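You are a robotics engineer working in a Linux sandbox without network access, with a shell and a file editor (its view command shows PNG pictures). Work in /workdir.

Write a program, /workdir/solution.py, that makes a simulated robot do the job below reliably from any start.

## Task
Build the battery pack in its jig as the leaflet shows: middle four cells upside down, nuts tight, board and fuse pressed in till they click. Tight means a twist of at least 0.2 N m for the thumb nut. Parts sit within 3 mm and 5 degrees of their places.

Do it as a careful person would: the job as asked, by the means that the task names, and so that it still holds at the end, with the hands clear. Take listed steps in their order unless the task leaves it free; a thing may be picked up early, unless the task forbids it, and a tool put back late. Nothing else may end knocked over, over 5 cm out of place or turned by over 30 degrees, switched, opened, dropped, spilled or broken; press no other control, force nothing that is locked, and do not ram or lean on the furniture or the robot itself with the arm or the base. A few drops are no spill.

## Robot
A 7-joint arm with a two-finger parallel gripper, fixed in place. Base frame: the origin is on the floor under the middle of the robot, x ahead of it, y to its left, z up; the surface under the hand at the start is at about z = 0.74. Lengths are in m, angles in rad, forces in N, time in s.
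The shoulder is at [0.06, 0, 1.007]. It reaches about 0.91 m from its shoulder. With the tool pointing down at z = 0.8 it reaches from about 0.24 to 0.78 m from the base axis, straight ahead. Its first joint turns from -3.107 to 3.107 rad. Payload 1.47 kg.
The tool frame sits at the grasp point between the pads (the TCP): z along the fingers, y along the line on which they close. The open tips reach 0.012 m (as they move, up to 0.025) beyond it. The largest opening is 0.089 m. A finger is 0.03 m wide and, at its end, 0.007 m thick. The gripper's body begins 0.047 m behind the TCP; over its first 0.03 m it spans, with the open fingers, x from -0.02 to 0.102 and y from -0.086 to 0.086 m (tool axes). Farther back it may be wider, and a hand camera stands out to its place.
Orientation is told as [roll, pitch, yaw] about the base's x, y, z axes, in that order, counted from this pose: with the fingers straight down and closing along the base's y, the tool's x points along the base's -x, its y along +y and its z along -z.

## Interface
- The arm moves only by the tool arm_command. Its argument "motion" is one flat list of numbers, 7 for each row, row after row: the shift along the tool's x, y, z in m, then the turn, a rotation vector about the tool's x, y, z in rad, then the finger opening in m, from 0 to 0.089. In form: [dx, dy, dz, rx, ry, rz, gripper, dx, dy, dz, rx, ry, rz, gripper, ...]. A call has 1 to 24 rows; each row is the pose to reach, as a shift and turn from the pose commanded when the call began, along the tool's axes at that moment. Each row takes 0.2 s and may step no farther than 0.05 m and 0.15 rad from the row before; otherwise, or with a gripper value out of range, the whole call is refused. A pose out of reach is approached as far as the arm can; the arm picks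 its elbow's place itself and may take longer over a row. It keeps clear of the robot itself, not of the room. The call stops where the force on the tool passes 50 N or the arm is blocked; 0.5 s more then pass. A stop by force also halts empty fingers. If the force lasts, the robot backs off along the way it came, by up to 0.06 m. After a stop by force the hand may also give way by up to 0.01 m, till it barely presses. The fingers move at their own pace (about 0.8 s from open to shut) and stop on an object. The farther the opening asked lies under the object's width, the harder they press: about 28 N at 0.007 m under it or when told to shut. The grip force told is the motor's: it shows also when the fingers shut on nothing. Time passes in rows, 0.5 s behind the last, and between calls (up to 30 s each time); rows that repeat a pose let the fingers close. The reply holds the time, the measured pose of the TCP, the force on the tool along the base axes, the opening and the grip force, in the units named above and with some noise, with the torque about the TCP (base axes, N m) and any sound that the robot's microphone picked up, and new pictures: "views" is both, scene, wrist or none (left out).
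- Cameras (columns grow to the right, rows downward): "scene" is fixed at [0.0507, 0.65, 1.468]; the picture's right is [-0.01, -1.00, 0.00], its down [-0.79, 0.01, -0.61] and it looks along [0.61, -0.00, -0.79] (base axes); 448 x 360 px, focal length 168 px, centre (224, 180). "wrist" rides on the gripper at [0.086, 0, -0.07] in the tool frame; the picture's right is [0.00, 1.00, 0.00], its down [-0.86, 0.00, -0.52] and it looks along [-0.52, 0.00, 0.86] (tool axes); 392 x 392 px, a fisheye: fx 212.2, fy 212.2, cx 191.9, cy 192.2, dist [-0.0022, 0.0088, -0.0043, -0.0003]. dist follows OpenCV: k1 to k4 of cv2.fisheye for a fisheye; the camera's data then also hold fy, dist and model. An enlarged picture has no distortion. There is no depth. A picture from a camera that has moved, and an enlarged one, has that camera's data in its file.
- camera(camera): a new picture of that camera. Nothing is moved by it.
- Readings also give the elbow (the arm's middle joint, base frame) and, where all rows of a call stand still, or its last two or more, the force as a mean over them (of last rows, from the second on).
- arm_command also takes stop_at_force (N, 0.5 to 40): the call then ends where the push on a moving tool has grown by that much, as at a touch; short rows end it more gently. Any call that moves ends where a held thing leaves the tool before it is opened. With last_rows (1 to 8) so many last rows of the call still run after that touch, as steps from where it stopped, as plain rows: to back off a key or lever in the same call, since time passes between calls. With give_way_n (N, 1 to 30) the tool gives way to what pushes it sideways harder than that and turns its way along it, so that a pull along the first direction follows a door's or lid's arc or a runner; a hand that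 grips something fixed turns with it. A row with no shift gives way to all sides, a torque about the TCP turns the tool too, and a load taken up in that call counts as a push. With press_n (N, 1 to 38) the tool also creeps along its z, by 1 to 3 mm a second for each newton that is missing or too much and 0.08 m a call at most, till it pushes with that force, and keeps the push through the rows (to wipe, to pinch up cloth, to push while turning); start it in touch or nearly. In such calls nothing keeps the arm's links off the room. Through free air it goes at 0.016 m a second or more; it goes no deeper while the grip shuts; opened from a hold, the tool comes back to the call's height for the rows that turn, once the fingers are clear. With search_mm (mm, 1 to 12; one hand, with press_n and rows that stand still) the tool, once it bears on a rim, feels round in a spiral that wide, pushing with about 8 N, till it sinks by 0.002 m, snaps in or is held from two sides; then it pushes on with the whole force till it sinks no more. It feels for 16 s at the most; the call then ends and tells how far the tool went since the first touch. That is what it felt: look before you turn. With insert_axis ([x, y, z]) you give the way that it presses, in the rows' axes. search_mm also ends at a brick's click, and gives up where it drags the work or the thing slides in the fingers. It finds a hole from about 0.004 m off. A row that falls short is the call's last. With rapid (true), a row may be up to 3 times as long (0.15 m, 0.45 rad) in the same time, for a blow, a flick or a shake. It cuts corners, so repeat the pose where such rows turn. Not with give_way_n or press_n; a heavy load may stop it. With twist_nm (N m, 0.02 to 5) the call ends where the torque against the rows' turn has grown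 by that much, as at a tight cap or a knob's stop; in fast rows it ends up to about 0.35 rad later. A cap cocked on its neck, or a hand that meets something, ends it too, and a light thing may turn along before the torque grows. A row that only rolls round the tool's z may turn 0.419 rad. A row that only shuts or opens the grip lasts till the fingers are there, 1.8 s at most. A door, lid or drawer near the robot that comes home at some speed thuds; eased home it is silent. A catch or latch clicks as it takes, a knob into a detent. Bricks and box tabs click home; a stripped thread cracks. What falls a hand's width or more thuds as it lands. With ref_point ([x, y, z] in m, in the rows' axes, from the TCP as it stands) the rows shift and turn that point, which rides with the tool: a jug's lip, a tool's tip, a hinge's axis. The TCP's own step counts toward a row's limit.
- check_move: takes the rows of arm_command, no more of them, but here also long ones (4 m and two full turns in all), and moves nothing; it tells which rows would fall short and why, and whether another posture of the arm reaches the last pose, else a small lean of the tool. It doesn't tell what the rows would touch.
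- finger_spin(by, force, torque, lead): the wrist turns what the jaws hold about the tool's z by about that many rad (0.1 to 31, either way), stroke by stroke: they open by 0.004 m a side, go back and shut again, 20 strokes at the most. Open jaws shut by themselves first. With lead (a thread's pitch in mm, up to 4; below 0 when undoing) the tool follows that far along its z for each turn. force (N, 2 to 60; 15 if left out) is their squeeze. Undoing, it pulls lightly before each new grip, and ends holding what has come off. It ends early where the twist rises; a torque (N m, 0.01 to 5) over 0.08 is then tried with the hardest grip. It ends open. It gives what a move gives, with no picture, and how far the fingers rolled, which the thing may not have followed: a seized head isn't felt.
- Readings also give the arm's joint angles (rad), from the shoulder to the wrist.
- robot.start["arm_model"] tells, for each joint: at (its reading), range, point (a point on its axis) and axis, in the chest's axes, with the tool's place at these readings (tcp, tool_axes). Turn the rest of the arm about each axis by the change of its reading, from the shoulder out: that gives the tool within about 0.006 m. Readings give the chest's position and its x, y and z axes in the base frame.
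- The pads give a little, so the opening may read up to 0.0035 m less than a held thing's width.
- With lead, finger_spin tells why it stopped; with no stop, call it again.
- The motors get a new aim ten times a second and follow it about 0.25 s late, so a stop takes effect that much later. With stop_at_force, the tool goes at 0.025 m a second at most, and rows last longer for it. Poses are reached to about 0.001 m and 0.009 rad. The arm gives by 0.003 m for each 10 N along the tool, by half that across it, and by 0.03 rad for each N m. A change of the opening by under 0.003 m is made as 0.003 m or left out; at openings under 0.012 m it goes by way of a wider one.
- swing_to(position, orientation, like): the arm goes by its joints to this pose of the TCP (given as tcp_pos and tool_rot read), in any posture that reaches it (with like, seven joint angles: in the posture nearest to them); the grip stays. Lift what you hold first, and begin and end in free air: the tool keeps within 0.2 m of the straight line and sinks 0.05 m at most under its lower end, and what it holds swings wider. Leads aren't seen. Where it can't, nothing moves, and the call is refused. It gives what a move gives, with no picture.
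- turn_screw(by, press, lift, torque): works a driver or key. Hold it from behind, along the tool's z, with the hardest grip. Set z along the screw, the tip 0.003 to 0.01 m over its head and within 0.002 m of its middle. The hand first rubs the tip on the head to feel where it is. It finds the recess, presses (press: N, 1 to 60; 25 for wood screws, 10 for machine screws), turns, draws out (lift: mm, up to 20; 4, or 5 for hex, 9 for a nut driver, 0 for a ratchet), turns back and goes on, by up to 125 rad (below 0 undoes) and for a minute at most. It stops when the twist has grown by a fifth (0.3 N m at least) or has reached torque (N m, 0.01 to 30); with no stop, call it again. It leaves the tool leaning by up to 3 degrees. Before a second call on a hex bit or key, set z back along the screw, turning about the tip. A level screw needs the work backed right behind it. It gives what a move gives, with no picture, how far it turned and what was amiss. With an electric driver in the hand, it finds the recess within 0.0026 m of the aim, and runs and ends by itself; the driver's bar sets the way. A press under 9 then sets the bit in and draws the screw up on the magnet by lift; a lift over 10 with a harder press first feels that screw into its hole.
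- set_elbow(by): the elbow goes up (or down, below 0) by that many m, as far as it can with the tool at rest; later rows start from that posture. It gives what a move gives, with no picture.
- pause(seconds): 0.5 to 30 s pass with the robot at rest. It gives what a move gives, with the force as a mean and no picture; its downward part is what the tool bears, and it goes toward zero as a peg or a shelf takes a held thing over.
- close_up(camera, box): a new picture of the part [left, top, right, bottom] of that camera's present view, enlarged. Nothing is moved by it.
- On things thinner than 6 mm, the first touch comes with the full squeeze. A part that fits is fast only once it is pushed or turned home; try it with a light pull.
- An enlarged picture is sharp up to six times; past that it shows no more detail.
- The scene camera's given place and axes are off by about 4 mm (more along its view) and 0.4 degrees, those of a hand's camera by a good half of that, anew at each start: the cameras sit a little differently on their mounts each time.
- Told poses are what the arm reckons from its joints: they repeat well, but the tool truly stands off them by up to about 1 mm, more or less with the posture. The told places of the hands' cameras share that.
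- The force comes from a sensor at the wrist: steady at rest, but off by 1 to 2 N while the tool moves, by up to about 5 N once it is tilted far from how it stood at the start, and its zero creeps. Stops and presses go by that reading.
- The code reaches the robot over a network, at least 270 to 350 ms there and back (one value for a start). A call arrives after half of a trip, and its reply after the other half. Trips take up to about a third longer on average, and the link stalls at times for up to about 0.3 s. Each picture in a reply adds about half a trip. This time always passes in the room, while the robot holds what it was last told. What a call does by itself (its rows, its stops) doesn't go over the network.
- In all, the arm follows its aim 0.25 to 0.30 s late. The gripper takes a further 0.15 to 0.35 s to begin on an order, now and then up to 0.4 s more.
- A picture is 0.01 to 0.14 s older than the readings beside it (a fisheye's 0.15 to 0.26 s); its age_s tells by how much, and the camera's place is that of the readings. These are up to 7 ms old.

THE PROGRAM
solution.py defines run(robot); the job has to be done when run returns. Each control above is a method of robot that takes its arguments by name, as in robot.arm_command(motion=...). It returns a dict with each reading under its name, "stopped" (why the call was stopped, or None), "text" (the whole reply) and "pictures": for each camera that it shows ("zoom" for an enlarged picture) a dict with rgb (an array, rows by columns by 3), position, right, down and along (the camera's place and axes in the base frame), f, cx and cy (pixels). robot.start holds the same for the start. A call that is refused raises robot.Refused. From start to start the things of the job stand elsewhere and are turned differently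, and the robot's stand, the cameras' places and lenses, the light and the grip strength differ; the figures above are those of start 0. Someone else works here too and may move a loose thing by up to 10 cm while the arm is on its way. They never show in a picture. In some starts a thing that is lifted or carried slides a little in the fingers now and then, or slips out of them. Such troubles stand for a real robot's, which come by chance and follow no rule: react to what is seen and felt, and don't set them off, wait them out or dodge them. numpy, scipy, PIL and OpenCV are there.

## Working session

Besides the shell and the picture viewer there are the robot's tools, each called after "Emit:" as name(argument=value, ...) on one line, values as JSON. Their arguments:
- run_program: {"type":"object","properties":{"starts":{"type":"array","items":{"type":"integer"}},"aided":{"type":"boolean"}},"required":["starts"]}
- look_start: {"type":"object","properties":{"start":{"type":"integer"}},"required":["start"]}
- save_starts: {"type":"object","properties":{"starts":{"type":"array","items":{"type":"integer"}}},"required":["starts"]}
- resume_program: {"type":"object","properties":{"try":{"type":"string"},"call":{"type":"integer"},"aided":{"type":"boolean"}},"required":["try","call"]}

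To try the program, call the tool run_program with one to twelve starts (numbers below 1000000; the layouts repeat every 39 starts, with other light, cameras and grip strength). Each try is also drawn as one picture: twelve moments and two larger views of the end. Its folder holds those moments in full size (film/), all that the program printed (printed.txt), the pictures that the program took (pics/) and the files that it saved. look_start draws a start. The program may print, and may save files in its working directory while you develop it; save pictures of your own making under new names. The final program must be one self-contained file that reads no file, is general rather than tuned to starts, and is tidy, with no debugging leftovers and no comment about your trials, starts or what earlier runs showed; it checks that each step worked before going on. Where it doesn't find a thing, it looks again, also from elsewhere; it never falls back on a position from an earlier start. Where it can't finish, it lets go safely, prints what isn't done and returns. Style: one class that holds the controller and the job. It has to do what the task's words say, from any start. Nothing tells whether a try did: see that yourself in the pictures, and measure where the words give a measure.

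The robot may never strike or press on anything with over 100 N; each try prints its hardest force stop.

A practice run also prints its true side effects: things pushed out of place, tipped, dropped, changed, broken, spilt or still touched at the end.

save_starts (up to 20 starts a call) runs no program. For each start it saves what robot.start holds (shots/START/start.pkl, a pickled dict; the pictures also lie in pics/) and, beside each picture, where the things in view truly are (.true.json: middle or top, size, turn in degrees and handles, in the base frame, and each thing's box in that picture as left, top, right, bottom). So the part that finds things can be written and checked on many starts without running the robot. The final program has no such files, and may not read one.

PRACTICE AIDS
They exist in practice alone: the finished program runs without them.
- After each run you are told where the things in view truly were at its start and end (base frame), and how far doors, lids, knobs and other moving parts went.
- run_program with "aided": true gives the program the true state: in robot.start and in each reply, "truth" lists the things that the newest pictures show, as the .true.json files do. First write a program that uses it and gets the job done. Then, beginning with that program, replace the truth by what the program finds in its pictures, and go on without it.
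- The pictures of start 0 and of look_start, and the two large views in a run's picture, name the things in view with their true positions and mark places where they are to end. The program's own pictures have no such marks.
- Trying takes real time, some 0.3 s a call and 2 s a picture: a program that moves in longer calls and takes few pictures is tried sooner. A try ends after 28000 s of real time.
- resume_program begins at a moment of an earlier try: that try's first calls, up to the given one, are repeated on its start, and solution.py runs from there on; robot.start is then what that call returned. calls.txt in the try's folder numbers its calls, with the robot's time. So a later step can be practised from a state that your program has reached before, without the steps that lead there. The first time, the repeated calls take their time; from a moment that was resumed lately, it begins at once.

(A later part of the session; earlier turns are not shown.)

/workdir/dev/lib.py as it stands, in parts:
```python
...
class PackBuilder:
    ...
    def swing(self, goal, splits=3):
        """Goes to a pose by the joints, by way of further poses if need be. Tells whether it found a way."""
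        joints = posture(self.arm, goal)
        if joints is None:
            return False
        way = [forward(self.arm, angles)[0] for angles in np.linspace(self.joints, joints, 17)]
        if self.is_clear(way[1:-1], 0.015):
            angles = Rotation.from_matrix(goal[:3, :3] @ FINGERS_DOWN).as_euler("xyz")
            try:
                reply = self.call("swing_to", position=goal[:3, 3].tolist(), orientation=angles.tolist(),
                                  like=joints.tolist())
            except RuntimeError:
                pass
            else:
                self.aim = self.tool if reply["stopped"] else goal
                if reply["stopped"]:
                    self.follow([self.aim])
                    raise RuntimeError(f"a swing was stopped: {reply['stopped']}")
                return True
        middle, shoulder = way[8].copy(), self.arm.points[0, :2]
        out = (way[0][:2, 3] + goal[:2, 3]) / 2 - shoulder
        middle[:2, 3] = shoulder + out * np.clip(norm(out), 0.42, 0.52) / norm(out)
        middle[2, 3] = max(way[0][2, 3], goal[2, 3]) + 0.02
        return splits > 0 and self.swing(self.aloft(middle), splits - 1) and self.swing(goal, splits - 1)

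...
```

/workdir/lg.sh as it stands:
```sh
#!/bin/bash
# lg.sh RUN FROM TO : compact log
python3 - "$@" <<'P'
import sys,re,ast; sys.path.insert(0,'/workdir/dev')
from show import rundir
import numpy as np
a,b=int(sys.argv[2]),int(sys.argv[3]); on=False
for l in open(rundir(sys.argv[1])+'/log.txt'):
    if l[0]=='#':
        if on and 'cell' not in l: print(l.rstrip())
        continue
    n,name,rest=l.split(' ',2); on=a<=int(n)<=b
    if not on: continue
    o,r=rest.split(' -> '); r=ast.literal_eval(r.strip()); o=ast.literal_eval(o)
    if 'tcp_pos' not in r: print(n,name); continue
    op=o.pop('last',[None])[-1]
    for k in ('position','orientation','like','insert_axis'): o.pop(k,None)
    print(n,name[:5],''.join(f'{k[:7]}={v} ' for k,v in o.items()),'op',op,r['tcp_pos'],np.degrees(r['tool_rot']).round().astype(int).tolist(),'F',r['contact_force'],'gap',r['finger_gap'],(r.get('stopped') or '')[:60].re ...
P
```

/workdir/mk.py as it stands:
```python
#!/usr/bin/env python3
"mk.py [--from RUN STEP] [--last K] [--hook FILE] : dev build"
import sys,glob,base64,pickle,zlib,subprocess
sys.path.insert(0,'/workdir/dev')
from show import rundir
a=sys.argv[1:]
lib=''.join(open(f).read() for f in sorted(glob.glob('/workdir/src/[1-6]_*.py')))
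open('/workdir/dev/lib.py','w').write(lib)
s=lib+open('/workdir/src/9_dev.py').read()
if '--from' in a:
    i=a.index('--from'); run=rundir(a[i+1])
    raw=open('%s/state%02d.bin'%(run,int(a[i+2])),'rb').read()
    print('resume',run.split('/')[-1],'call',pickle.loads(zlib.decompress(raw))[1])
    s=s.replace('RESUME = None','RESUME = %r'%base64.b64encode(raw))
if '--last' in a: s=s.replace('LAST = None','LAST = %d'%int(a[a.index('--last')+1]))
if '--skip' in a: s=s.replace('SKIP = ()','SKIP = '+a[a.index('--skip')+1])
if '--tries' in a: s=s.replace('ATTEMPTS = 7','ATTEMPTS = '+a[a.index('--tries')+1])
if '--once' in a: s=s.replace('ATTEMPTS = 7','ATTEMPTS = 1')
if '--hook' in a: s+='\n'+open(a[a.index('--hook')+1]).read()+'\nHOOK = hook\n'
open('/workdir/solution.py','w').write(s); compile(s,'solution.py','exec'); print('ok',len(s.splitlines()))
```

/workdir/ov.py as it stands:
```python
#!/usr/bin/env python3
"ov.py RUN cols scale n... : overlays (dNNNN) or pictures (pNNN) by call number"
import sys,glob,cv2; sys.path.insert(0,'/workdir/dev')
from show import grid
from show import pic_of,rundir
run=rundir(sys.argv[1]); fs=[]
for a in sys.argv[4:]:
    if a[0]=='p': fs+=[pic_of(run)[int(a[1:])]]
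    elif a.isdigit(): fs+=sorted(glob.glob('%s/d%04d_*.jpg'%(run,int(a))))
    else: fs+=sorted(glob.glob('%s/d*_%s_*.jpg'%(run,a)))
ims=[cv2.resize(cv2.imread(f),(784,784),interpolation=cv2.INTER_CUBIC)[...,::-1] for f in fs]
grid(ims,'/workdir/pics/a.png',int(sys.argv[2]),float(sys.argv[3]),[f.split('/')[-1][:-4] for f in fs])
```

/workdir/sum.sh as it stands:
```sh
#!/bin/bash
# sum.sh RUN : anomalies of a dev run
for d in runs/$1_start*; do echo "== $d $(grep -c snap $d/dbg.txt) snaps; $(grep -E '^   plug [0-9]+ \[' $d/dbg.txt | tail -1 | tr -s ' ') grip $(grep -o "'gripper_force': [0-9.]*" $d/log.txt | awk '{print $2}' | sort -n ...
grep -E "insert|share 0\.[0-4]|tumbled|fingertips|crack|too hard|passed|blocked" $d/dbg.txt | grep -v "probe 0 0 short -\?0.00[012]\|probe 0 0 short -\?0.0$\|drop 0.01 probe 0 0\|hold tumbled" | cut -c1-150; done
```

Emit:
resume_program(try="032_start58", call=514, aided=true)

```text
start 58: the program ran to its end; ended at 1576 s after 173 calls; force stops 0; side effects: none; picture: runs/033_start58/film.png
truly, at the start (base frame, m): round cell middle [0.592, 0.309, 0.779], turned -168.0 degrees; round cell middle [0.586, 0.267, 0.779], turned -121.0 degrees; round cell middle [0.58, 0.225, 0.779], turned -74.0 degrees; round cell middle [0.574, 0.184, 0.779], turned -167.0 degrees; round cell middle [0.634, 0.303, 0.779], turned -120.0 degrees; round cell middle [0.628, 0.261, 0.779], turned -73.0 degrees; round cell middle [0.622, 0.219, 0.779], turned -166.0 degrees; round cell middle [0.616, 0.178, 0.779], turned -119.0 degrees; round cell middle [0.835, 0.239, 0.775], turned 161.0 degrees; round cell middle [0.669, 0.255, 0.779], turned -165.0 degrees; round cell middle [0.663, 0.213, 0.779], turned -118.0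 degrees; round cell middle [0.657, 0.172, 0.779], turned -71.0 degrees; upper cell holder middle [0.494, -0.454, 0.747], turned 86.0 degrees; long copper strip middle [0.735, 0.065, 0.75], turned 103.0 degrees; short copper strip middle [0.532, -0.134, 0.75], turned 130.0 degrees; clamp lid middle [0.6, -0.35, 0.76], turned -90.0 degrees
truly, at the end (base frame, m): upper cell holder middle [0.651, -0.061, 0.819], turned -90.0 degrees; long copper strip middle [0.65, -0.036, 0.834], turned 90.0 degrees; short copper strip middle [0.65, -0.111, 0.834], turned 90.0 degrees; clamp lid middle [0.65, -0.06, 0.829], turned -90.0 degrees; thumb nut middle [0.651, 0.036, 0.839], turned 12.0 degrees; thumb nut middle [0.651, -0.156, 0.839], turned 93.0 degrees; fused circuit board middle [0.65, -0.072, 0.841], turned -90.0 degrees; flat fuse middle [0.65, -0.088, 0.849], turned -90.0 degrees; lower cell holder middle [0.651, -0.06, 0.794], turned -90.0 degrees; leaflet middle [0.898, -0.06, 0.873], turned -90.0 degrees; lid rest middle [0.6, -0.38, 0.749], turned -90.0 degrees; twelve-well cell stand middle [0.625, 0.24, 0.751], turned -98.0 degrees
[591] circuit board: the circuit board hasn't clicked home
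[687] []
```

```bash
cd /workdir; cut -c1-170 runs/033_start58/dbg.txt; ./lg.sh 33.58 530 565 | cut -c1-130
```

```text
   insert circuit board drop 0.0 probe 0 0 short 0.0033
   insert circuit board drop 0.0 probe 1.4 0 short 0.0005
   push 12 [ 0.6509 -0.0671  0.8679] [-1.3 -0.4 11.5] False
   push 23 [ 0.6509 -0.0672  0.8678] [-2.  -0.4 22.5] False
   push 34 [ 0.6509 -0.0673  0.8676] [-4.   0.3 32.6] False
   push 45 [ 0.6508 -0.0674  0.8664] [-4.6 -0.1 44.9] False
  [566] sits circuit board share 1.00 change [-2.6 -0.6 -0. ] [ 0.1 -0.1  0.5] at [ 0.6482 -0.075   0.8416] | vs clamp lid [ -1.8 -16.   12.6] tilt 0
   fingertips -0.0001
   push 12 [ 0.6516 -0.0637  0.8752] [-0.8 -0.2 10.4] False
   push 23 [ 0.6515 -0.0637  0.8751] [-4.   0.4 21.7] False
   push 34 [ 0.6515 -0.0637  0.875 ] [-7.8  1.  32.4] False
   push 45 [ 0.6513 -0.0637  0.875 ] [-8.3  0.4 44. ] False
circuit board: the circuit board hasn't clicked home
  [595] sits clamp lid share 0.95 change [1.  0.3 0.1] [ 0.  -0.  -0.1] at [ 0.6502 -0.0602  0.8296] | vs clamp lid [ 0.2 -1.2  0.6] tilt 0
   insert circuit board drop 0.0 probe 0 0 short -0.0002
   push 12 [ 0.6505 -0.0616  0.8663] [-1.1  0.8 10.3] False
   push 23 [ 0.6505 -0.0614  0.8661] [-2.9  0.7 20.9] False
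  [626] arm_command [0.6499, -0.0613, 0.8645] F [-6.5, 1.7, 31.0] gap 0.0259 {'heard': 'snap'}
   push 34 [ 0.6499 -0.0613  0.8644] [-7.   2.8 33.4] True
  [633] sits circuit board share 1.00 change [-0.3 -0.1 -0.1] [-0.1 -0.  -0.3] at [ 0.6499 -0.0728  0.8416] | vs clamp lid [ -0.1 -12.8  12.6] tilt 0
  [634] sits circuit board share 1.00 change [0.  0.1 0. ] [ 0. -0.  0.] at [ 0.6499 -0.0726  0.8416] | vs clamp lid [ -0.1 -12.6  12.6] tilt 0
   plug 0 settled [-0.15  0.17  9.76]
   plug 12 [ 0.61 -0.61  3.05] [ 1.5  0.3 11. ] False
   plug 15 [ 0.81 -0.46  2.55] [ 1.6 -1.1 12.8] False
  [679] arm_command [0.649, -0.1117, 0.869] F [1.7, 0.5, 13.7] gap 0.0192 {'heard': 'snap'}
   plug 18 [ 0.91 -0.09 -1.05] [ 2.1 -0.8 12.2] True
   plug eased [ 0.95 -0.1  -1.  ] [ 2.2 -1.6  8. ] True
  [686] sits fuse share 0.75 change [-0.8 -0.4 -0. ] [ 0. -0.  0.] at [ 0.649  -0.0891  0.85  ] | vs short copper [-1.  21.9 16. ] tilt 0
  [687] sits fuse share 0.75 change [-0.2 -0.1 -0. ] [ 0. -0.  0.] at [ 0.6488 -0.0892  0.85  ] | vs short copper [-1.2 21.8 16. ] tilt 0
[]
530 swing  op None [0.6509, -0.0663, 0.9125] [0, 30, -90] F [1.0, -1.3, 1.1] gap 0.0259  
531 arm_c rows=1  op 0.0142 [0.6509, -0.0665, 0.8901] [0, 30, -90] F [1.0, -1.3, 1.0] gap 0.0259  
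532 close_up
533 arm_c rows=6  op 0.0142 [0.6512, -0.0664, 0.8882] [0, 30, -90] F [1.0, -1.3, 1.0] gap 0.0259  
534 arm_c stop_at=5 rows=11  op 0.0142 [0.6518, -0.0665, 0.8768] [0, 30, -90] F [1.2, -1.4, 1.8] gap 0.0259 STOP 11: changed by as
535 arm_c rows=1  op 0.0142 [0.6517, -0.0663, 0.8768] [0, 30, -90] F [1.3, -2.0, 4.4] gap 0.0259  
536 arm_c rows=1  op 0.0142 [0.6517, -0.0663, 0.8768] [1, 30, -90] F [0.9, -2.2, 5.8] gap 0.0259  
537 arm_c rows=1  op 0.0142 [0.6517, -0.0663, 0.8768] [1, 30, -90] F [0.5, -1.9, 7.5] gap 0.0259  
538 arm_c rows=1  op 0.0142 [0.6515, -0.0665, 0.8768] [0, 30, -90] F [0.8, -0.6, 4.8] gap 0.0259  
539 arm_c rows=1  op 0.0142 [0.6512, -0.0669, 0.877] [0, 30, -90] F [1.6, -0.7, 3.6] gap 0.0259  
540 arm_c rows=1  op 0.0142 [0.6512, -0.0669, 0.8769] [0, 30, -90] F [1.2, -0.6, 4.0] gap 0.0259  
541 arm_c rows=1  op 0.0142 [0.6512, -0.067, 0.877] [0, 30, -90] F [1.0, -1.0, 2.8] gap 0.0259  
542 arm_c rows=2  op 0.0142 [0.6503, -0.0682, 0.8816] [0, 30, -90] F [1.2, -1.5, 1.0] gap 0.0259  
543 arm_c stop_at=5 rows=6  op 0.0142 [0.6506, -0.0675, 0.874] [0, 30, -89] F [1.0, -0.9, 2.4] gap 0.0259  
544 arm_c rows=1  op 0.0142 [0.6505, -0.068, 0.8707] [0, 30, -90] F [1.1, -1.6, 1.3] gap 0.0259  
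545 arm_c rows=1  op 0.0142 [0.6507, -0.067, 0.868] [0, 30, -90] F [0.9, -1.7, 2.8] gap 0.0259  
546 arm_c rows=1  op 0.0142 [0.6508, -0.067, 0.8679] [0, 30, -90] F [-0.7, -1.0, 6.9] gap 0.0259  
547 arm_c rows=1  op 0.0142 [0.6508, -0.0671, 0.8679] [0, 30, -90] F [0.0, -0.4, 8.3] gap 0.0259  
548 arm_c rows=1  op 0.0142 [0.6509, -0.0671, 0.8679] [0, 30, -90] F [-1.3, -0.4, 11.5] gap 0.0259  
549 arm_c rows=1  op 0.0142 [0.6509, -0.0671, 0.8679] [0, 30, -90] F [-1.7, -0.7, 15.6] gap 0.0259  
550 arm_c rows=1  op 0.0142 [0.6509, -0.0671, 0.8679] [0, 30, -89] F [-2.9, -0.6, 18.5] gap 0.0259  
551 arm_c rows=1  op 0.0142 [0.6508, -0.0672, 0.8678] [0, 30, -89] F [-1.4, -0.2, 20.8] gap 0.0259  
552 arm_c rows=1  op 0.0142 [0.6508, -0.0672, 0.8678] [0, 30, -89] F [-1.4, -0.5, 21.0] gap 0.0259  
553 arm_c rows=1  op 0.0142 [0.6509, -0.0672, 0.8678] [0, 30, -89] F [-2.0, -0.4, 22.5] gap 0.0259  
554 arm_c rows=1  op 0.0142 [0.6509, -0.0672, 0.8678] [1, 30, -89] F [-4.5, -0.2, 27.3] gap 0.0259  
555 arm_c rows=1  op 0.0142 [0.6509, -0.0673, 0.8677] [1, 30, -89] F [-2.7, 0.0, 29.5] gap 0.0259  
556 arm_c rows=1  op 0.0142 [0.6509, -0.0673, 0.8676] [1, 30, -89] F [-4.0, 0.3, 32.6] gap 0.0259  
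557 arm_c rows=1  op 0.0142 [0.6509, -0.0673, 0.8675] [1, 30, -89] F [-4.9, -0.1, 36.8] gap 0.0259  
558 arm_c rows=1  op 0.0142 [0.6508, -0.0674, 0.8672] [1, 30, -89] F [-4.5, -0.8, 39.0] gap 0.0259  
559 arm_c rows=1  op 0.0142 [0.6508, -0.0675, 0.8668] [1, 30, -89] F [-4.5, 0.1, 41.5] gap 0.0259  
560 arm_c rows=1  op 0.0142 [0.6507, -0.0675, 0.8667] [1, 30, -89] F [-3.0, -0.5, 41.5] gap 0.0259  
561 arm_c rows=1  op 0.0142 [0.6508, -0.0674, 0.8664] [1, 30, -89] F [-4.6, -0.1, 44.9] gap 0.0259  
562 arm_c rows=3  op 0.0142 [0.6498, -0.0674, 0.8669] [0, 30, -90] F [1.5, -1.3, 2.6] gap 0.0259  
563 arm_c rows=1  op 0.0322 [0.6498, -0.0677, 0.8664] [0, 30, -90] F [1.1, -1.7, 3.5] gap 0.0319  
564 arm_c rows=2  op 0.0322 [0.6498, -0.0678, 0.8864] [0, 30, -90] F [1.0, -1.2, 1.6] gap 0.0319  
565 arm_c rows=2  op 0.05 [0.6502, -0.0678, 0.9257] [0, 30, -90] F [0.8, -1.4, 1.4] gap 0.0499  
```

```bash
cd /workdir; ./mk.py
```

```text
ok 2094
```

Emit:
run_program(starts=[79,80,81,82,83,84,85,86,87,88,94,97], aided=true)

```text
start 79: the program ran to its end; ended at 1401 s after 581 calls; force stops 0; side effects: none; picture: runs/034_start79/film.png
truly, at the start (base frame, m): round cell middle [0.14, 0.494, 0.779], turned -114.0 degrees; round cell middle [0.17, 0.465, 0.779], turned -67.0 degrees; round cell middle [0.201, 0.436, 0.779], turned -20.0 degrees; round cell middle [0.231, 0.407, 0.779], turned -113.0 degrees; round cell middle [0.189, 0.66, 0.775], turned 169.0 degrees; round cell middle [0.199, 0.495, 0.779], turned -19.0 degrees; round cell middle [0.23, 0.466, 0.779], turned -112.0 degrees; round cell middle [0.26, 0.437, 0.779], turned -65.0 degrees; round cell middle [0.29, 0.604, 0.775], turned 8.0 degrees; round cell middle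 [0.228, 0.525, 0.779], turned -111.0 degrees; round cell middle [0.259, 0.496, 0.779], turned -64.0 degrees; round cell middle [0.289, 0.467, 0.779], turned -17.0 degrees; upper cell holder middle [0.525, 0.014, 0.747], turned -48.0 degrees; long copper strip middle [0.403, 0.248, 0.75], turned 110.0 degrees; short copper strip middle [0.489, 0.408, 0.75], turned -78.0 degrees; clamp lid middle [0.588, 0.163, 0.76], turned -44.0 degrees
truly, at the end (base frame, m): upper cell holder middle [0.432, 0.347, 0.819], turned -45.0 degrees; long copper strip middle [0.415, 0.364, 0.834], turned 135.0 degrees; short copper strip middle [0.468, 0.311, 0.834], turned -44.0 degrees; clamp lid middle [0.432, 0.346, 0.829], turned -45.0 degrees; thumb nut middle [0.5, 0.279, 0.839], turned -172.0 degrees; thumb nut middle [0.364, 0.414, 0.839], turned 21.0 degrees; fused circuit board middle [0.441, 0.337, 0.841], turned -45.0 degrees; flat fuse middle [0.452, 0.326, 0.849], turned -45.0 degrees; lower cell holder middle [0.432, 0.346, 0.794], turned -45.0 degrees; lid rest middle [0.61, 0.143, 0.749], turned -44.0 degrees; leaflet middle [0.711, 0.438, 0.873], turned -53.0 degrees; twelve-well cell stand middle [0.215, 0.48, 0.751], turned -44.0 degrees
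[147] cell 6: the cell slipped out of the fingers
[177] cell 7: the cell slipped out of the fingers
[342] upper cell holder: the fingers met something on their way down to the upper cell holder
[579] == end call 579 t 1399.6 cpu 56

start 80: the program ran to its end; ended at 1502 s after 600 calls; force stops 0; side effects: none; picture: runs/034_start80/film.png
truly, at the start (base frame, m): round cell middle [0.099, 0.587, 0.779], turned -116.0 degrees; round cell middle [0.128, 0.557, 0.779], turned -69.0 degrees; round cell middle [0.157, 0.526, 0.779], turned -22.0 degrees; round cell middle [0.186, 0.496, 0.779], turned -115.0 degrees; round cell middle [0.13, 0.616, 0.779], turned -68.0 degrees; round cell middle [0.159, 0.586, 0.779], turned -21.0 degrees; round cell middle [0.188, 0.555, 0.779], turned -114.0 degrees; round cell middle [0.217, 0.525, 0.779], turned -67.0 degrees; round cell middle [0.219, 0.734, 0.775], turned -152.0 degrees; round cell middle [0.189, 0.615, 0.779], turned -113.0 degrees; round cell middle [0.218, 0.584, 0.779], turned -66.0 degrees; round cell middle [0.247, 0.554, 0.779], turned -19.0 degrees; upper cell holder middle [0.482, 0.062, 0.747], turned -30.0 degrees; long copper strip middle [0.256, 0.298, 0.75], turned 121.0 degrees; short copper strip middle [0.395, 0.484, 0.75], turned 51.0 degrees; clamp lid middle [0.53, 0.177, 0.76], turned -45.0 degrees
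truly, at the end (base frame, m): upper cell holder middle [0.361, 0.418, 0.819], turned -45.0 degrees; long copper strip middle [0.344, 0.436, 0.834], turned -45.0 degrees; short copper strip middle [0.397, 0.382, 0.834], turned 136.0 degrees; clamp lid middle [0.36, 0.418, 0.829], turned -45.0 degrees; thumb nut middle [0.293, 0.486, 0.839], turned 31.0 degrees; thumb nut middle [0.429, 0.35, 0.839], turned 164.0 degrees; fused circuit board middle [0.369, 0.409, 0.841], turned -45.0 degrees; flat fuse middle [0.381, 0.398, 0.849], turned -46.0 degrees; lower cell holder middle [0.361, 0.418, 0.794], turned -45.0 degrees; leaflet middle [0.546, 0.601, 0.873], turned -40.0 degrees; lid rest middle [0.552, 0.156, 0.749], turned -45.0 degrees; twelve-well cell stand middle [0.173, 0.571, 0.751], turned -46.0 degrees
[33] cell 1: the cell slipped out of the fingers
[138] cell 5: the cell slipped out of the fingers
[598] == end call 598 t 1500.4 cpu 57

start 81: the program ran to its end; ended at 1366 s after 580 calls; force stops 0; side effects: none; picture: runs/034_start81/film.png
truly, at the start (base frame, m): round cell middle [0.16, 0.615, 0.779], turned -133.0 degrees; round cell middle [0.179, 0.577, 0.779], turned -86.0 degrees; round cell middle [0.199, 0.54, 0.779], turned -39.0 degrees; round cell middle [0.218, 0.502, 0.779], turned -132.0 degrees; round cell middle [0.198, 0.634, 0.779], turned -85.0 degrees; round cell middle [0.217, 0.596, 0.779], turned -38.0 degrees; round cell middle [0.236, 0.559, 0.779], turned -131.0 degrees; round cell middle [0.255, 0.522, 0.779], turned -84.0 degrees; round cell middle [0.235, 0.653, 0.779], turned -37.0 degrees; round cell middle [0.254, 0.616, 0.779], turned -130.0 degrees; round cell middle [0.273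, 0.578, 0.779], turned -83.0 degrees; round cell middle [0.362, 0.525, 0.775], turned 51.0 degrees; upper cell holder middle [0.577, 0.045, 0.747], turned -58.0 degrees; long copper strip middle [0.317, 0.363, 0.75], turned -52.0 degrees; short copper strip middle [0.638, 0.287, 0.75], turned -106.0 degrees; clamp lid middle [0.618, 0.171, 0.76], turned -53.0 degrees
truly, at the end (base frame, m): upper cell holder middle [0.467, 0.382, 0.819], turned -45.0 degrees; long copper strip middle [0.448, 0.401, 0.834], turned 135.0 degrees; short copper strip middle [0.502, 0.347, 0.834], turned 135.0 degrees; clamp lid middle [0.467, 0.383, 0.829], turned -45.0 degrees; thumb nut middle [0.535, 0.315, 0.839], turned -124.0 degrees; thumb nut middle [0.399, 0.451, 0.839], turned 81.0 degrees; fused circuit board middle [0.476, 0.374, 0.841], turned -45.0 degrees; flat fuse middle [0.487, 0.362, 0.849], turned -46.0 degrees; lower cell holder middle [0.467, 0.383, 0.794], turned -45.0 degrees; leaflet middle [0.714, 0.51, 0.873], turned -44.0 degrees; lid rest middle [0.636, 0.147, 0.749], turned -53.0 degrees; twelve-well cell stand middle [0.226, 0.578, 0.751], turned -63.0 degrees
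[577] == end call 577 t 1365.3 cpu 48

start 82: the program ran to its end; ended at 1354 s after 579 calls; force stops 0; side effects: none; picture: runs/034_start82/film.png
truly, at the start (base frame, m): round cell middle [0.327, 0.622, 0.779], turned -121.0 degrees; round cell middle [0.353, 0.589, 0.779], turned -74.0 degrees; round cell middle [0.38, 0.557, 0.779], turned -27.0 degrees; round cell middle [0.406, 0.524, 0.779], turned -120.0 degrees; round cell middle [0.36, 0.648, 0.779], turned -73.0 degrees; round cell middle [0.386, 0.616, 0.779], turned -26.0 degrees; round cell middle [0.412, 0.583, 0.779], turned -119.0 degrees; round cell middle [0.439, 0.55, 0.779], turned -72.0 degrees; round cell middle [0.392, 0.675, 0.779], turned -25.0 degrees; round cell middle [0.419, 0.642, 0.779], turned -118.0 degrees; round cell middle [0.445, 0.609, 0.779], turned -71.0 degrees; round cell middle [0.471, 0.577, 0.779], turned -24.0 degrees; upper cell holder middle [0.588, 0.082, 0.747], turned -43.0 degrees; long copper strip middle [0.454, 0.324, 0.75], turned -111.0 degrees; short copper strip middle [0.651, 0.247, 0.75], turned 81.0 degrees; clamp lid middle [0.762, 0.125, 0.76], turned -36.0 degrees
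truly, at the end (base frame, m): upper cell holder middle [0.538, 0.382, 0.819], turned -45.0 degrees; long copper strip middle [0.521, 0.4, 0.834], turned -45.0 degrees; short copper strip middle [0.574, 0.346, 0.834], turned -45.0 degrees; clamp lid middle [0.539, 0.382, 0.829], turned -45.0 degrees; thumb nut middle [0.47, 0.45, 0.839], turned 27.0 degrees; thumb nut middle [0.606, 0.314, 0.839], turned -40.0 degrees; fused circuit board middle [0.548, 0.373, 0.841], turned -45.0 degrees; flat fuse middle [0.559, 0.362, 0.849], turned -45.0 degrees; lower cell holder middle [0.538, 0.382, 0.794], turned -45.0 degrees; leaflet middle [0.732, 0.457, 0.873], turned -56.0 degrees; twelve-well cell stand middle [0.399, 0.599, 0.751], turned -51.0 degrees
[577] == end call 577 t 1352.8 cpu 47

start 83: the program ran to its end; ended at 1381 s after 588 calls; force stops 0; side effects: none; picture: runs/034_start83/film.png
truly, at the start (base frame, m): round cell middle [0.078, 0.565, 0.779], turned -94.0 degrees; round cell middle [0.116, 0.548, 0.779], turned -47.0 degrees; round cell middle [0.154, 0.531, 0.779], turned 0.0 degrees; round cell middle [0.193, 0.513, 0.779], turned -93.0 degrees; round cell middle [0.095, 0.604, 0.779], turned -46.0 degrees; round cell middle [0.133, 0.586, 0.779], turned 1.0 degrees; round cell middle [0.171, 0.569, 0.779], turned -92.0 degrees; round cell middle [0.21, 0.552, 0.779], turned -45.0 degrees; round cell middle [0.112, 0.642, 0.779], turned 2.0 degrees; round cell middle [0.15, 0.625, 0.779], turned -91.0 degrees; round cell middle [0.189, 0.607, 0.779], turned -44.0 degrees; round cell middle [0.227, 0.59, 0.779], turned 3.0 degrees; upper cell holder middle [0.481, 0.03, 0.747], turned -46.0 degrees; long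 copper strip middle [0.255, 0.303, 0.75], turned 75.0 degrees; short copper strip middle [0.362, 0.267, 0.75], turned 152.0 degrees; clamp lid middle [0.586, 0.104, 0.76], turned -41.0 degrees
truly, at the end (base frame, m): upper cell holder middle [0.397, 0.382, 0.819], turned -45.0 degrees; long copper strip middle [0.38, 0.401, 0.834], turned -45.0 degrees; short copper strip middle [0.433, 0.347, 0.834], turned -45.0 degrees; clamp lid middle [0.397, 0.382, 0.829], turned -45.0 degrees; thumb nut middle [0.464, 0.314, 0.839], turned -52.0 degrees; thumb nut middle [0.329, 0.45, 0.839], turned 146.0 degrees; fused circuit board middle [0.405, 0.374, 0.841], turned -45.0 degrees; flat fuse middle [0.417, 0.362, 0.849], turned -45.0 degrees; lower cell holder middle [0.397, 0.382, 0.794], turned -45.0 degrees; leaflet middle [0.622, 0.57, 0.873], turned -47.0 degrees; lid rest middle [0.609, 0.084, 0.749], turned -41.0 degrees; twelve-well cell stand middle [0.152, 0.578, 0.751], turned -24.0 degrees
[107] cell 5: the fingers met something on their way down to the cell
[191] cell 7: the cell slipped out of the fingers
[587] == end call 587 t 1380.2 cpu 53

start 84: the program ran to its end; ended at 1475 s after 653 calls; force stops 0; side effects: none; picture: runs/034_start84/film.png
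truly, at the start (base frame, m): round cell middle [0.119, 0.524, 0.779], turned -106.0 degrees; round cell middle [0.153, 0.499, 0.779], turned -59.0 degrees; round cell middle [0.187, 0.475, 0.779], turned -12.0 degrees; round cell middle [0.299, 0.297, 0.775], turned -50.0 degrees; round cell middle [0.144, 0.558, 0.779], turned -58.0 degrees; round cell middle [0.178, 0.533, 0.779], turned -11.0 degrees; round cell middle [0.212, 0.509, 0.779], turned -104.0 degrees; round cell middle [0.246, 0.484, 0.779], turned -57.0 degrees; round cell middle [0.169, 0.592, 0.779], turned -10.0 degrees; round cell middle [0.203, 0.567, 0.779], turned -103.0 degrees; round cell middle [0.237, 0.543, 0.779], turned -56.0 degrees; round cell middle [0.336, 0.476, 0.775], turned -104.0 degrees; upper cell holder middle [0.602, -0.046, 0.747], turned -49.0 degrees; long copper strip middle [0.507, 0.379, 0.75], turned 130.0 degrees; short copper strip middle [0.381, 0.169, 0.75], turned -12.0 degrees; clamp lid middle [0.588, 0.116, 0.76], turned -57.0 degrees
truly, at the end (base frame, m): upper cell holder middle [0.432, 0.347, 0.819], turned -45.0 degrees; long copper strip middle [0.415, 0.365, 0.834], turned -45.0 degrees; short copper strip middle [0.467, 0.311, 0.834], turned -45.0 degrees; clamp lid middle [0.432, 0.347, 0.829], turned -45.0 degrees; thumb nut middle [0.5, 0.279, 0.839], turned -149.0 degrees; thumb nut middle [0.364, 0.415, 0.839], turned 53.0 degrees; fused circuit board middle [0.441, 0.338, 0.841], turned -45.0 degrees; flat fuse middle [0.452, 0.327, 0.849], turned 134.0 degrees; lower cell holder middle [0.432, 0.347, 0.794], turned -45.0 degrees; lid rest middle [0.604, 0.091, 0.749], turned -57.0 degrees; leaflet middle [0.581, 0.604, 0.873], turned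 -30.0 degrees; twelve-well cell stand middle [0.195, 0.521, 0.751], turned -36.0 degrees
[651] == end call 651 t 1473.4 cpu 54

start 85: the program ran to its end; ended at 1400 s after 595 calls; force stops 0; side effects: none; picture: runs/034_start85/film.png
truly, at the start (base frame, m): round cell middle [0.061, 0.583, 0.779], turned -121.0 degrees; round cell middle [0.087, 0.551, 0.779], turned -74.0 degrees; round cell middle [0.114, 0.518, 0.779], turned -27.0 degrees; round cell middle [0.141, 0.486, 0.779], turned -120.0 degrees; round cell middle [0.093, 0.61, 0.779], turned -73.0 degrees; round cell middle [0.12, 0.577, 0.779], turned -26.0 degrees; round cell middle [0.146, 0.545, 0.779], turned -119.0 degrees; round cell middle [0.173, 0.513, 0.779], turned -72.0 degrees; round cell middle [0.263, 0.645, 0.775], turned 132.0 degrees; round cell middle [0.288, 0.582, 0.775], turned 99.0 degrees; round cell middle [0.179, 0.572, 0.779], turned -71.0 degrees; round cell middle [0.205, 0.539, 0.779], turned -24.0 degrees; upper cell holder middle [0.561, -0.024, 0.747], turned -55.0 degrees; long copper strip middle [0.264, 0.358, 0.75], turned -94.0 degrees; short copper strip middle [0.416, 0.468, 0.75], turned 135.0 degrees; clamp lid middle [0.519, 0.209, 0.76], turned -40.0 degrees
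truly, at the end (base frame, m): upper cell holder middle [0.362, 0.417, 0.819], turned -45.0 degrees; long copper strip middle [0.342, 0.435, 0.834], turned 135.0 degrees; short copper strip middle [0.396, 0.381, 0.834], turned -45.0 degrees; clamp lid middle [0.361, 0.418, 0.829], turned -45.0 degrees; thumb nut middle [0.429, 0.349, 0.839], turned -146.0 degrees; thumb nut middle [0.293, 0.485, 0.839], turned 19.0 degrees; fused circuit board middle [0.37, 0.409, 0.841], turned -45.0 degrees; flat fuse middle [0.382, 0.397, 0.849], turned 135.0 degrees; lower cell holder middle [0.361, 0.417, 0.794], turned -45.0 degrees; leaflet middle [0.539, 0.627, 0.873], turned -33.0 degrees; lid rest middle [0.542, 0.19, 0.749], turned -40.0 degrees; twelve-well cell stand middle [0.133, 0.561, 0.751], turned -51.0 degrees
[593] == end call 593 t 1399.0 cpu 49

start 86: the program ran to its end; ended at 1366 s after 678 calls; force stops 0; side effects: cp nut1 on the floor; picture: runs/034_start86/film.png
truly, at the start (base frame, m): round cell middle [0.147, 0.641, 0.779], turned -137.0 degrees; round cell middle [0.163, 0.602, 0.779], turned -90.0 degrees; round cell middle [0.18, 0.563, 0.779], turned -43.0 degrees; round cell middle [0.196, 0.524, 0.779], turned -136.0 degrees; round cell middle [0.186, 0.657, 0.779], turned -89.0 degrees; round cell middle [0.202, 0.618, 0.779], turned -42.0 degrees; round cell middle [0.218, 0.579, 0.779], turned -135.0 degrees; round cell middle [0.235, 0.54, 0.779], turned -88.0 degrees; round cell middle [0.225, 0.673, 0.779], turned -41.0 degrees; round cell middle [0.241, 0.634, 0.779], turned -134.0 degrees; round cell middle [0.257, 0.595, 0.779], turned -87.0 degrees; round cell middle [0.273, 0.557, 0.779], turned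 -40.0 degrees; upper cell holder middle [0.428, 0.116, 0.747], turned -45.0 degrees; long copper strip middle [0.055, 0.664, 0.75], turned -124.0 degrees; short copper strip middle [0.423, 0.463, 0.75], turned -122.0 degrees; clamp lid middle [0.573, 0.12, 0.76], turned -49.0 degrees
truly, at the end (base frame, m): round cell middle [0.431, 0.328, 0.789], turned -147.0 degrees; round cell middle [0.378, 0.382, 0.789], turned -57.0 degrees; round cell middle [0.449, 0.346, 0.789], turned -85.0 degrees; round cell middle [0.396, 0.364, 0.789], turned -124.0 degrees; round cell middle [0.343, 0.418, 0.789], turned -107.0 degrees; round cell middle [0.414, 0.347, 0.789], turned -33.0 degrees; round cell middle [0.361, 0.399, 0.789], turned -86.0 degrees; upper cell holder middle [0.396, 0.382, 0.819], turned -45.0 degrees; long copper strip middle [0.379, 0.399, 0.834], turned 135.0 degrees; short copper strip middle [0.431, 0.346, 0.834], turned 134.0 degrees; clamp lid middle [0.396, 0.382, 0.829], turned -45.0 degrees; thumb nut middle [-4.998, 3.142, 0.007], turned -64.0 degrees; thumb nut middle [0.329, 0.45, 0.839], turned 32.0 degrees; fused circuit board middle [0.704, 0.126, 0.749], turned 159.0 degrees; lid rest middle [0.593, 0.097, 0.749], turned -49.0 degrees
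[314] cell 12: the cell slipped out of the fingers
[458] second nut: the thumb nut slipped out of the fingers
[494] second nut: no thumb nut is to be seen
[530] second nut: no thumb nut is to be seen
[566] second nut: no thumb nut is to be seen
[602] second nut: no thumb nut is to be seen
[638] second nut: no thumb nut is to be seen
[674] second nut: no thumb nut is to be seen
[676] == end call 676 t 1364.9 cpu 125

start 87: the program ran to its end; ended at 1466 s after 636 calls; force stops 0; side effects: none; picture: runs/034_start87/film.png
truly, at the start (base frame, m): round cell middle [0.106, 0.547, 0.779], turned -105.0 degrees; round cell middle [0.141, 0.523, 0.779], turned -58.0 degrees; round cell middle [0.175, 0.499, 0.779], turned -11.0 degrees; round cell middle [0.209, 0.475, 0.779], turned -104.0 degrees; round cell middle [0.13, 0.582, 0.779], turned -57.0 degrees; round cell middle [0.165, 0.558, 0.779], turned -10.0 degrees; round cell middle [0.199, 0.534, 0.779], turned -103.0 degrees; round cell middle [0.244, 0.388, 0.775], turned 128.0 degrees; round cell middle [0.396, 0.698, 0.775], turned 174.0 degrees; round cell middle [0.189, 0.592, 0.779], turned -102.0 degrees; round cell middle [0.223, 0.568, 0.779], turned -55.0 degrees; round cell middle [0.258, 0.544, 0.779], turned -8.0 degrees; upper cell holder middle [0.5, 0.07, 0.747], turned -62.0 degrees; long copper strip middle [0.37, 0.261, 0.75], turned -32.0 degrees; short copper strip middle [0.526, 0.393, 0.75], turned -113.0 degrees; clamp lid middle [0.636, 0.091, 0.76], turned -50.0 degrees
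truly, at the end (base frame, m): long copper strip middle [0.412, 0.363, 0.834], turned 135.0 degrees; short copper strip middle [0.465, 0.311, 0.834], turned 135.0 degrees; clamp lid middle [0.431, 0.346, 0.829], turned -45.0 degrees; thumb nut middle [0.499, 0.279, 0.839], turned 114.0 degrees; thumb nut middle [0.363, 0.415, 0.839], turned 20.0 degrees; fused circuit board middle [0.44, 0.338, 0.841], turned -45.0 degrees; flat fuse middle [0.451, 0.326, 0.849], turned -45.0 degrees; lower cell holder middle [0.431, 0.347, 0.794], turned -45.0 degrees; leaflet middle [0.688, 0.474, 0.873], turned -42.0 degrees; lid rest middle [0.655, 0.068, 0.749], turned -50.0 degrees; twelve-well cell stand middle [0.182, 0.546, 0.751], turned -35.0 degrees
[449] second nut: the thumb nut slipped out of the fingers
[636] == end call 636 t 1465.1 cpu 67

start 88: the program ran to its end; ended at 1433 s after 626 calls; force stops 0; side effects: none; picture: runs/034_start88/film.png
truly, at the start (base frame, m): round cell middle [0.204, 0.604, 0.779], turned -107.0 degrees; round cell middle [0.237, 0.579, 0.779], turned -60.0 degrees; round cell middle [0.271, 0.553, 0.779], turned -13.0 degrees; round cell middle [0.304, 0.528, 0.779], turned -106.0 degrees; round cell middle [0.229, 0.637, 0.779], turned -59.0 degrees; round cell middle [0.263, 0.612, 0.779], turned -12.0 degrees; round cell middle [0.296, 0.587, 0.779], turned -105.0 degrees; round cell middle [0.33, 0.561, 0.779], turned -58.0 degrees; round cell middle [0.393, 0.712, 0.775], turned 92.0 degrees; round cell middle [0.288, 0.645, 0.779], turned -104.0 degrees; round cell middle [0.322, 0.62, 0.779], turned -57.0 degrees; round cell middle [0.395, 0.537, 0.775], turned 14.0 degrees; upper cell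 holder middle [0.565, 0.17, 0.747], turned -44.0 degrees; long copper strip middle [0.379, 0.363, 0.75], turned -51.0 degrees; short copper strip middle [0.505, 0.554, 0.75], turned -79.0 degrees; clamp lid middle [0.696, 0.189, 0.76], turned -46.0 degrees
truly, at the end (base frame, m): upper cell holder middle [0.502, 0.418, 0.819], turned -45.0 degrees; long copper strip middle [0.485, 0.436, 0.834], turned 135.0 degrees; short copper strip middle [0.538, 0.382, 0.834], turned -45.0 degrees; clamp lid middle [0.503, 0.418, 0.829], turned -45.0 degrees; thumb nut middle [0.57, 0.35, 0.839], turned 57.0 degrees; thumb nut middle [0.434, 0.486, 0.839], turned 71.0 degrees; fused circuit board middle [0.512, 0.409, 0.841], turned -45.0 degrees; flat fuse middle [0.524, 0.398, 0.849], turned -45.0 degrees; lower cell holder middle [0.502, 0.418, 0.794], turned -45.0 degrees; leaflet middle [0.74, 0.577, 0.873], turned -51.0 degrees; twelve-well cell stand middle [0.28, 0.599, 0.751], turned -37.0 degrees
[626] == end call 626 t 1431.9 cpu 54

start 94: the program ran to its end; ended at 1505 s after 655 calls; force stops 0; side effects: none; picture: runs/034_start94/film.png
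truly, at the start (base frame, m): round cell middle [0.135, 0.652, 0.779], turned -125.0 degrees; round cell middle [0.159, 0.617, 0.779], turned -78.0 degrees; round cell middle [0.183, 0.583, 0.779], turned -31.0 degrees; round cell middle [0.208, 0.549, 0.779], turned -124.0 degrees; round cell middle [0.169, 0.676, 0.779], turned -77.0 degrees; round cell middle [0.193, 0.642, 0.779], turned -30.0 degrees; round cell middle [0.218, 0.607, 0.779], turned -123.0 degrees; round cell middle [0.242, 0.573, 0.779], turned -76.0 degrees; round cell middle [0.296, 0.785, 0.775], turned -61.0 degrees; round cell middle [0.228, 0.666, 0.779], turned -122.0 degrees; round cell middle [0.252, 0.631, 0.779], turned -75.0 degrees; round cell middle [0.276, 0.597, 0.779], turned -28.0 degrees; upper cell holder middle [0.51, 0.092, 0.747], turned -50.0 degrees; long copper strip middle [0.323, 0.406, 0.75], turned 140.0 degrees; short copper strip middle [0.349, 0.253, 0.75], turned 81.0 degrees; clamp lid middle [0.552, 0.184, 0.76], turned -45.0 degrees
truly, at the end (base frame, m): upper cell holder middle [0.432, 0.417, 0.819], turned -45.0 degrees; long copper strip middle [0.415, 0.436, 0.834], turned -45.0 degrees; short copper strip middle [0.468, 0.38, 0.834], turned -45.0 degrees; clamp lid middle [0.432, 0.417, 0.829], turned -45.0 degrees; thumb nut middle [0.364, 0.485, 0.839], turned 83.0 degrees; thumb nut middle [0.5, 0.349, 0.839], turned -55.0 degrees; fused circuit board middle [0.441, 0.408, 0.841], turned -45.0 degrees; flat fuse middle [0.453, 0.397, 0.849], turned -44.0 degrees; lower cell holder middle [0.432, 0.417, 0.794], turned -45.0 degrees; lid rest middle [0.574, 0.162, 0.749], turned -45.0 degrees; leaflet middle [0.582, 0.657, 0.873], turned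 -39.0 degrees; twelve-well cell stand middle [0.206, 0.624, 0.751], turned -55.0 degrees
[197] cell 6: the lying cell slipped out of the fingers
[651] == end call 651 t 1503.8 cpu 49

start 97: the program ran to its end; ended at 1436 s after 587 calls; force stops 0; side effects: none; picture: runs/034_start97/film.png
truly, at the start (base frame, m): round cell middle [0.592, 0.309, 0.779], turned -168.0 degrees; round cell middle [0.586, 0.267, 0.779], turned -121.0 degrees; round cell middle [0.58, 0.225, 0.779], turned -74.0 degrees; round cell middle [0.574, 0.184, 0.779], turned -167.0 degrees; round cell middle [0.634, 0.303, 0.779], turned -120.0 degrees; round cell middle [0.628, 0.261, 0.779], turned -73.0 degrees; round cell middle [0.622, 0.219, 0.779], turned -166.0 degrees; round cell middle [0.616, 0.178, 0.779], turned -119.0 degrees; round cell middle [0.835, 0.239, 0.775], turned 161.0 degrees; round cell middle [0.669, 0.255, 0.779], turned -165.0 degrees; round cell middle [0.663, 0.213, 0.779], turned -118.0 degrees; round cell middle [0.657, 0.172, 0.779], turned -71.0 degrees; upper cell holder middle [0.494, -0.454, 0.747], turned 86.0 degrees; long copper strip middle [0.735, 0.065, 0.75], turned 103.0 degrees; short copper strip middle [0.532, -0.134, 0.75], turned 130.0 degrees; clamp lid middle [0.6, -0.35, 0.76], turned -90.0 degrees
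truly, at the end (base frame, m): upper cell holder middle [0.65, -0.059, 0.819], turned -90.0 degrees; long copper strip middle [0.651, -0.033, 0.834], turned 90.0 degrees; short copper strip middle [0.65, -0.109, 0.834], turned -90.0 degrees; clamp lid middle [0.65, -0.059, 0.829], turned -91.0 degrees; thumb nut middle [0.651, 0.037, 0.839], turned -155.0 degrees; thumb nut middle [0.65, -0.155, 0.839], turned -167.0 degrees; fused circuit board middle [0.65, -0.072, 0.841], turned -90.0 degrees; flat fuse middle [0.65, -0.088, 0.849], turned -90.0 degrees; lower cell holder middle [0.65, -0.059, 0.794], turned -90.0 degrees; leaflet middle [0.898, -0.06, 0.873], turned -90.0 degrees; lid rest middle [0.6, -0.38, 0.749], turned -90.0 degrees; twelve-well cell stand middle [0.625, 0.24, 0.751], turned -98.0 degrees
[587] == end call 587 t 1434.8 cpu 45
```

```bash
cd /workdir; ./lg.sh 34.86 447 462 | cut -c1-170; ./sum.sh 034 | cut -c1-170 | grep -v "probe" | head -60; grep -h "left the tool" runs/02[5-8]*/dbg.txt runs/03[24]*/dbg.txt | awk '{print $2,$5,$11,$12}' | tr -d '],' | sort -k2 -n | tr '\n' ';' | sed 's/arm_command/a/g; s/swing_to/SW/g; s/gap //g'
```

```text
447 swing  op None [0.189, 0.4179, 0.9011] [0, 15, -61] F [0.1, -0.1, 0.7] gap 0.0499  
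448 arm_c rows=2  op 0.05 [0.1893, 0.4179, 0.8685] [0, 15, -61] F [0.1, -0.9, 0.5] gap 0.0499  
449 camera
450 close_up
451 arm_c rows=3  op 0.05 [0.1877, 0.42, 0.8295] [0, 0, -66] F [0.2, -0.1, 0.7] gap 0.0499  
452 camera
453 close_up
454 arm_c rows=5  op 0.039 [0.1866, 0.4198, 0.799] [0, 0, -70] F [0.0, 0.0, 0.6] gap 0.0386  
455 arm_c stop_at=6 rows=11  op 0.039 [0.1867, 0.42, 0.7691] [0, 0, -70] F [0.1, 0.0, 1.1] gap 0.0386  
456 arm_c rows=1  op 0.014 [0.1867, 0.4201, 0.7692] [0, 0, -70] F [0.2, 0.0, 1.3] gap 0.0257  
457 arm_c rows=4  op 0.014 [0.1865, 0.4192, 0.7945] [0, 0, -70] F [0.3, 0.0, 0.5] gap 0.0257  
458 arm_c rows=4  op 0.014 [0.1865, 0.4197, 0.9048] [0, 0, -70] F [-0.2, 0.3, 1.0] gap 0.014 STOP 4: the held thing left the tool; the commande thud
459 arm_c rows=1  op 0.089 [0.1866, 0.4199, 0.9049] [0, 0, -70] F [-0.2, -0.5, 0.6] gap 0.0889  thud, thud
460 camera
461 arm_c rows=1  op 0.089 [0.1866, 0.4199, 0.9049] [0, 0, -70] F [-0.3, -0.2, 0.8] gap 0.0889  
462 swing  op None [0.0735, 0.5198, 1.02] [0, 20, -91] F [0.2, -0.7, 0.8] gap 0.0889  
== runs/034_start79 2 snaps;  plug 24 [ 0.4 -0.35 -0.68] [-1.2 0.6 17. ] True grip 28.7;  push 34  [-11. -4.8 32.8] True 
== runs/034_start80 2 snaps;  plug 18 [ 0.21 -0.07 -0.29] [-2.4 -0.9 8.4] True grip 28.7;  push 23  [-5.7 -2.1 20.4] True 
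== runs/034_start81 2 snaps;  plug 27 [-0.08 0.04 -1.49] [-4.6 -1.1 14.7] True grip 28.6;  push 23  [-0.6 -4.2 21.2] True 
== runs/034_start82 2 snaps;  plug 18 [ 0.11 -0.46 -0.11] [-2.2 -0.2 12. ] True grip 28.6;  push 34  [-9. -3.8 32.4] True 
== runs/034_start83 2 snaps;  plug 21 [ 0.51 0.26 -0.77] [-0. 0.4 11.6] True grip 28.7;  push 23  [-7.9 -3.6 22.1] True 
   tumbled 354 [[0.077, -0.671, 0.738, 0.502], [-0.053, -0.741, -0.669, 0.002], [0.996, 0.012, -0.093, 0.754]] 0.00024298454436879696
== runs/034_start84 2 snaps;  plug 18 [ 0.24 -0.1 -0.26] [ 1.3 -0.3 11.6] True grip 28.7;  push 34  [-10.2 -6.4 31.7] True 
   tumbled 368 [[0.403, -0.712, 0.575, 0.617], [0.903, 0.41, -0.125, -0.049], [-0.147, 0.57, 0.808, 0.751]] 0.00031846358871311727
   tumbled 589 [[-0.372, 0.923, -0.1, 0.296], [-0.928, -0.371, 0.034, 0.261], [-0.006, 0.105, 0.994, 0.746]] 0.00033872971415787104
== runs/034_start85 2 snaps;  plug 21 [ 1.07 -0.18 -0.92] [ 2.9 -0.4 12.6] True grip 28.8;  push 34  [-6.3 -1.8 31.9] True 
== runs/034_start86 0 snaps;  grip 28.9; 
== runs/034_start87 2 snaps;  plug 21 [-0.39 -0.69 2.03] [-4.8 0. 16.9] False grip 29.0;  push 23  [ 1.5 -2.2 20.7] True  push 23  [-1.7 -1.9 20.7] True 
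   fingertips 0.0043
== runs/034_start88 2 snaps;  plug 27 [ 0.63 -0.26 -1.64] [-2.1 0.1 16.6] True grip 28.6;  push 34  [-4.5 -3.9 31.7] True 
   tumbled 496 [[1.0, 0.0, 0.0, 0.718], [0.0, 1.0, 0.0, 0.371], [0.0, 0.0, 1.0, 0.755]] inf
   tumbled 511 [[0.775, -0.101, 0.624, 0.72], [-0.593, 0.223, 0.773, 0.375], [-0.218, -0.97, 0.113, 0.753]] 0.002239950933887071
== runs/034_start94 2 snaps;  plug 27 [ 0.87 -0.68 -0.55] [ 1.1 1.7 21.7] True grip 28.8;  push 23  [-5.2 1.7 21.2] True 
== runs/034_start97 2 snaps;  plug 21 [ 0.22 -0.35 -1.04] [-2.4 -0. 13.4] True grip 28.6;  push 23 [ 0.6497 -0.0641 0.8683] [-0.7 -1.9 20.8] True 
6: didn't in row;a 0.7735 0.006 {'stopped':;a 0.7913 0.0076 {'stopped':;a 0.794 0.0097 {'stopped':;a 0.7941 0.0096 {'stopped':;a 0.7942 0.0139 {'stopped':;a 0.7965 0.0 {'stopped':;a 0.797 0.0 {'stopped':;a 0.7976 0.0141 {'stopped':;a 0.845 0.0096 {'stopped':;a 0.845 0.0096 {'stopped':;a 0.8452 0.0097 {'stopped':;a 0.846 0.0097 {'stopped':;a 0.8466 0.0097 {'stopped':;a 0.8502 0.0088 {'stopped':;a 0.8528 0.0097 {'stopped':;a 0.8534 0.0097 {'stopped':;a 0.8538 0.0097 {'stopped':;a 0.8538 0.0097 {'stopped':;a 0.8539 0.0097 {'stopped':;a 0.8541 0.0097 {'stopped':;a 0.8548 0.0096 {'stopped':;a 0.859 0.0097 {'stopped':;a 0.8608 0.0097 {'stopped':;a 0.8683 0.0096 {'stopped':;a 0.8852 0.0063 {'stopped':;a 0.8879 0.0141 {'stopped':;a 0.8972 0.0444 {'stopped':;a 0.9032 0.0141 {'stopped':;a 0.9037 0.014 {'stopped':;SW 0.9038 0.0095 {'stopped':;a 0.9048 0.014 {'stopped':;a 0.9049 0.0136 {'stopped':;SW 0.905 0.0141 {'stopped':;a 0.9085 0.0316 {'stopped':;a 0.9097 0.0145 {'stopped':;SW 0.9293 0.0096 {'stopped':;a 0.9463 0.0096 {'stopped':;a 0.9489 0.0095 {'stopped':;a 0.9593 0.0084 {'stopped':;
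```

```bash
cd /workdir; ./ov.py 34.86 3 0.55 p450 p461 p465; ls runs/034_start86/film
```

```text
00_0s.png
01_45s.png
02_93s.png
03_139s.png
04_196s.png
05_306s.png
06_426s.png
07_667s.png
08_779s.png
09_993s.png
10_1227s.png
11_1366s.pngTraceback (most recent call last):
  File "/workdir/./ov.py", line 8, in <module>
    if a[0]=='p': fs+=[pic_of(run)[int(a[1:])]]
                       ~~~~~~~~~~~^^^^^^^^^^^^
KeyError: 461
```

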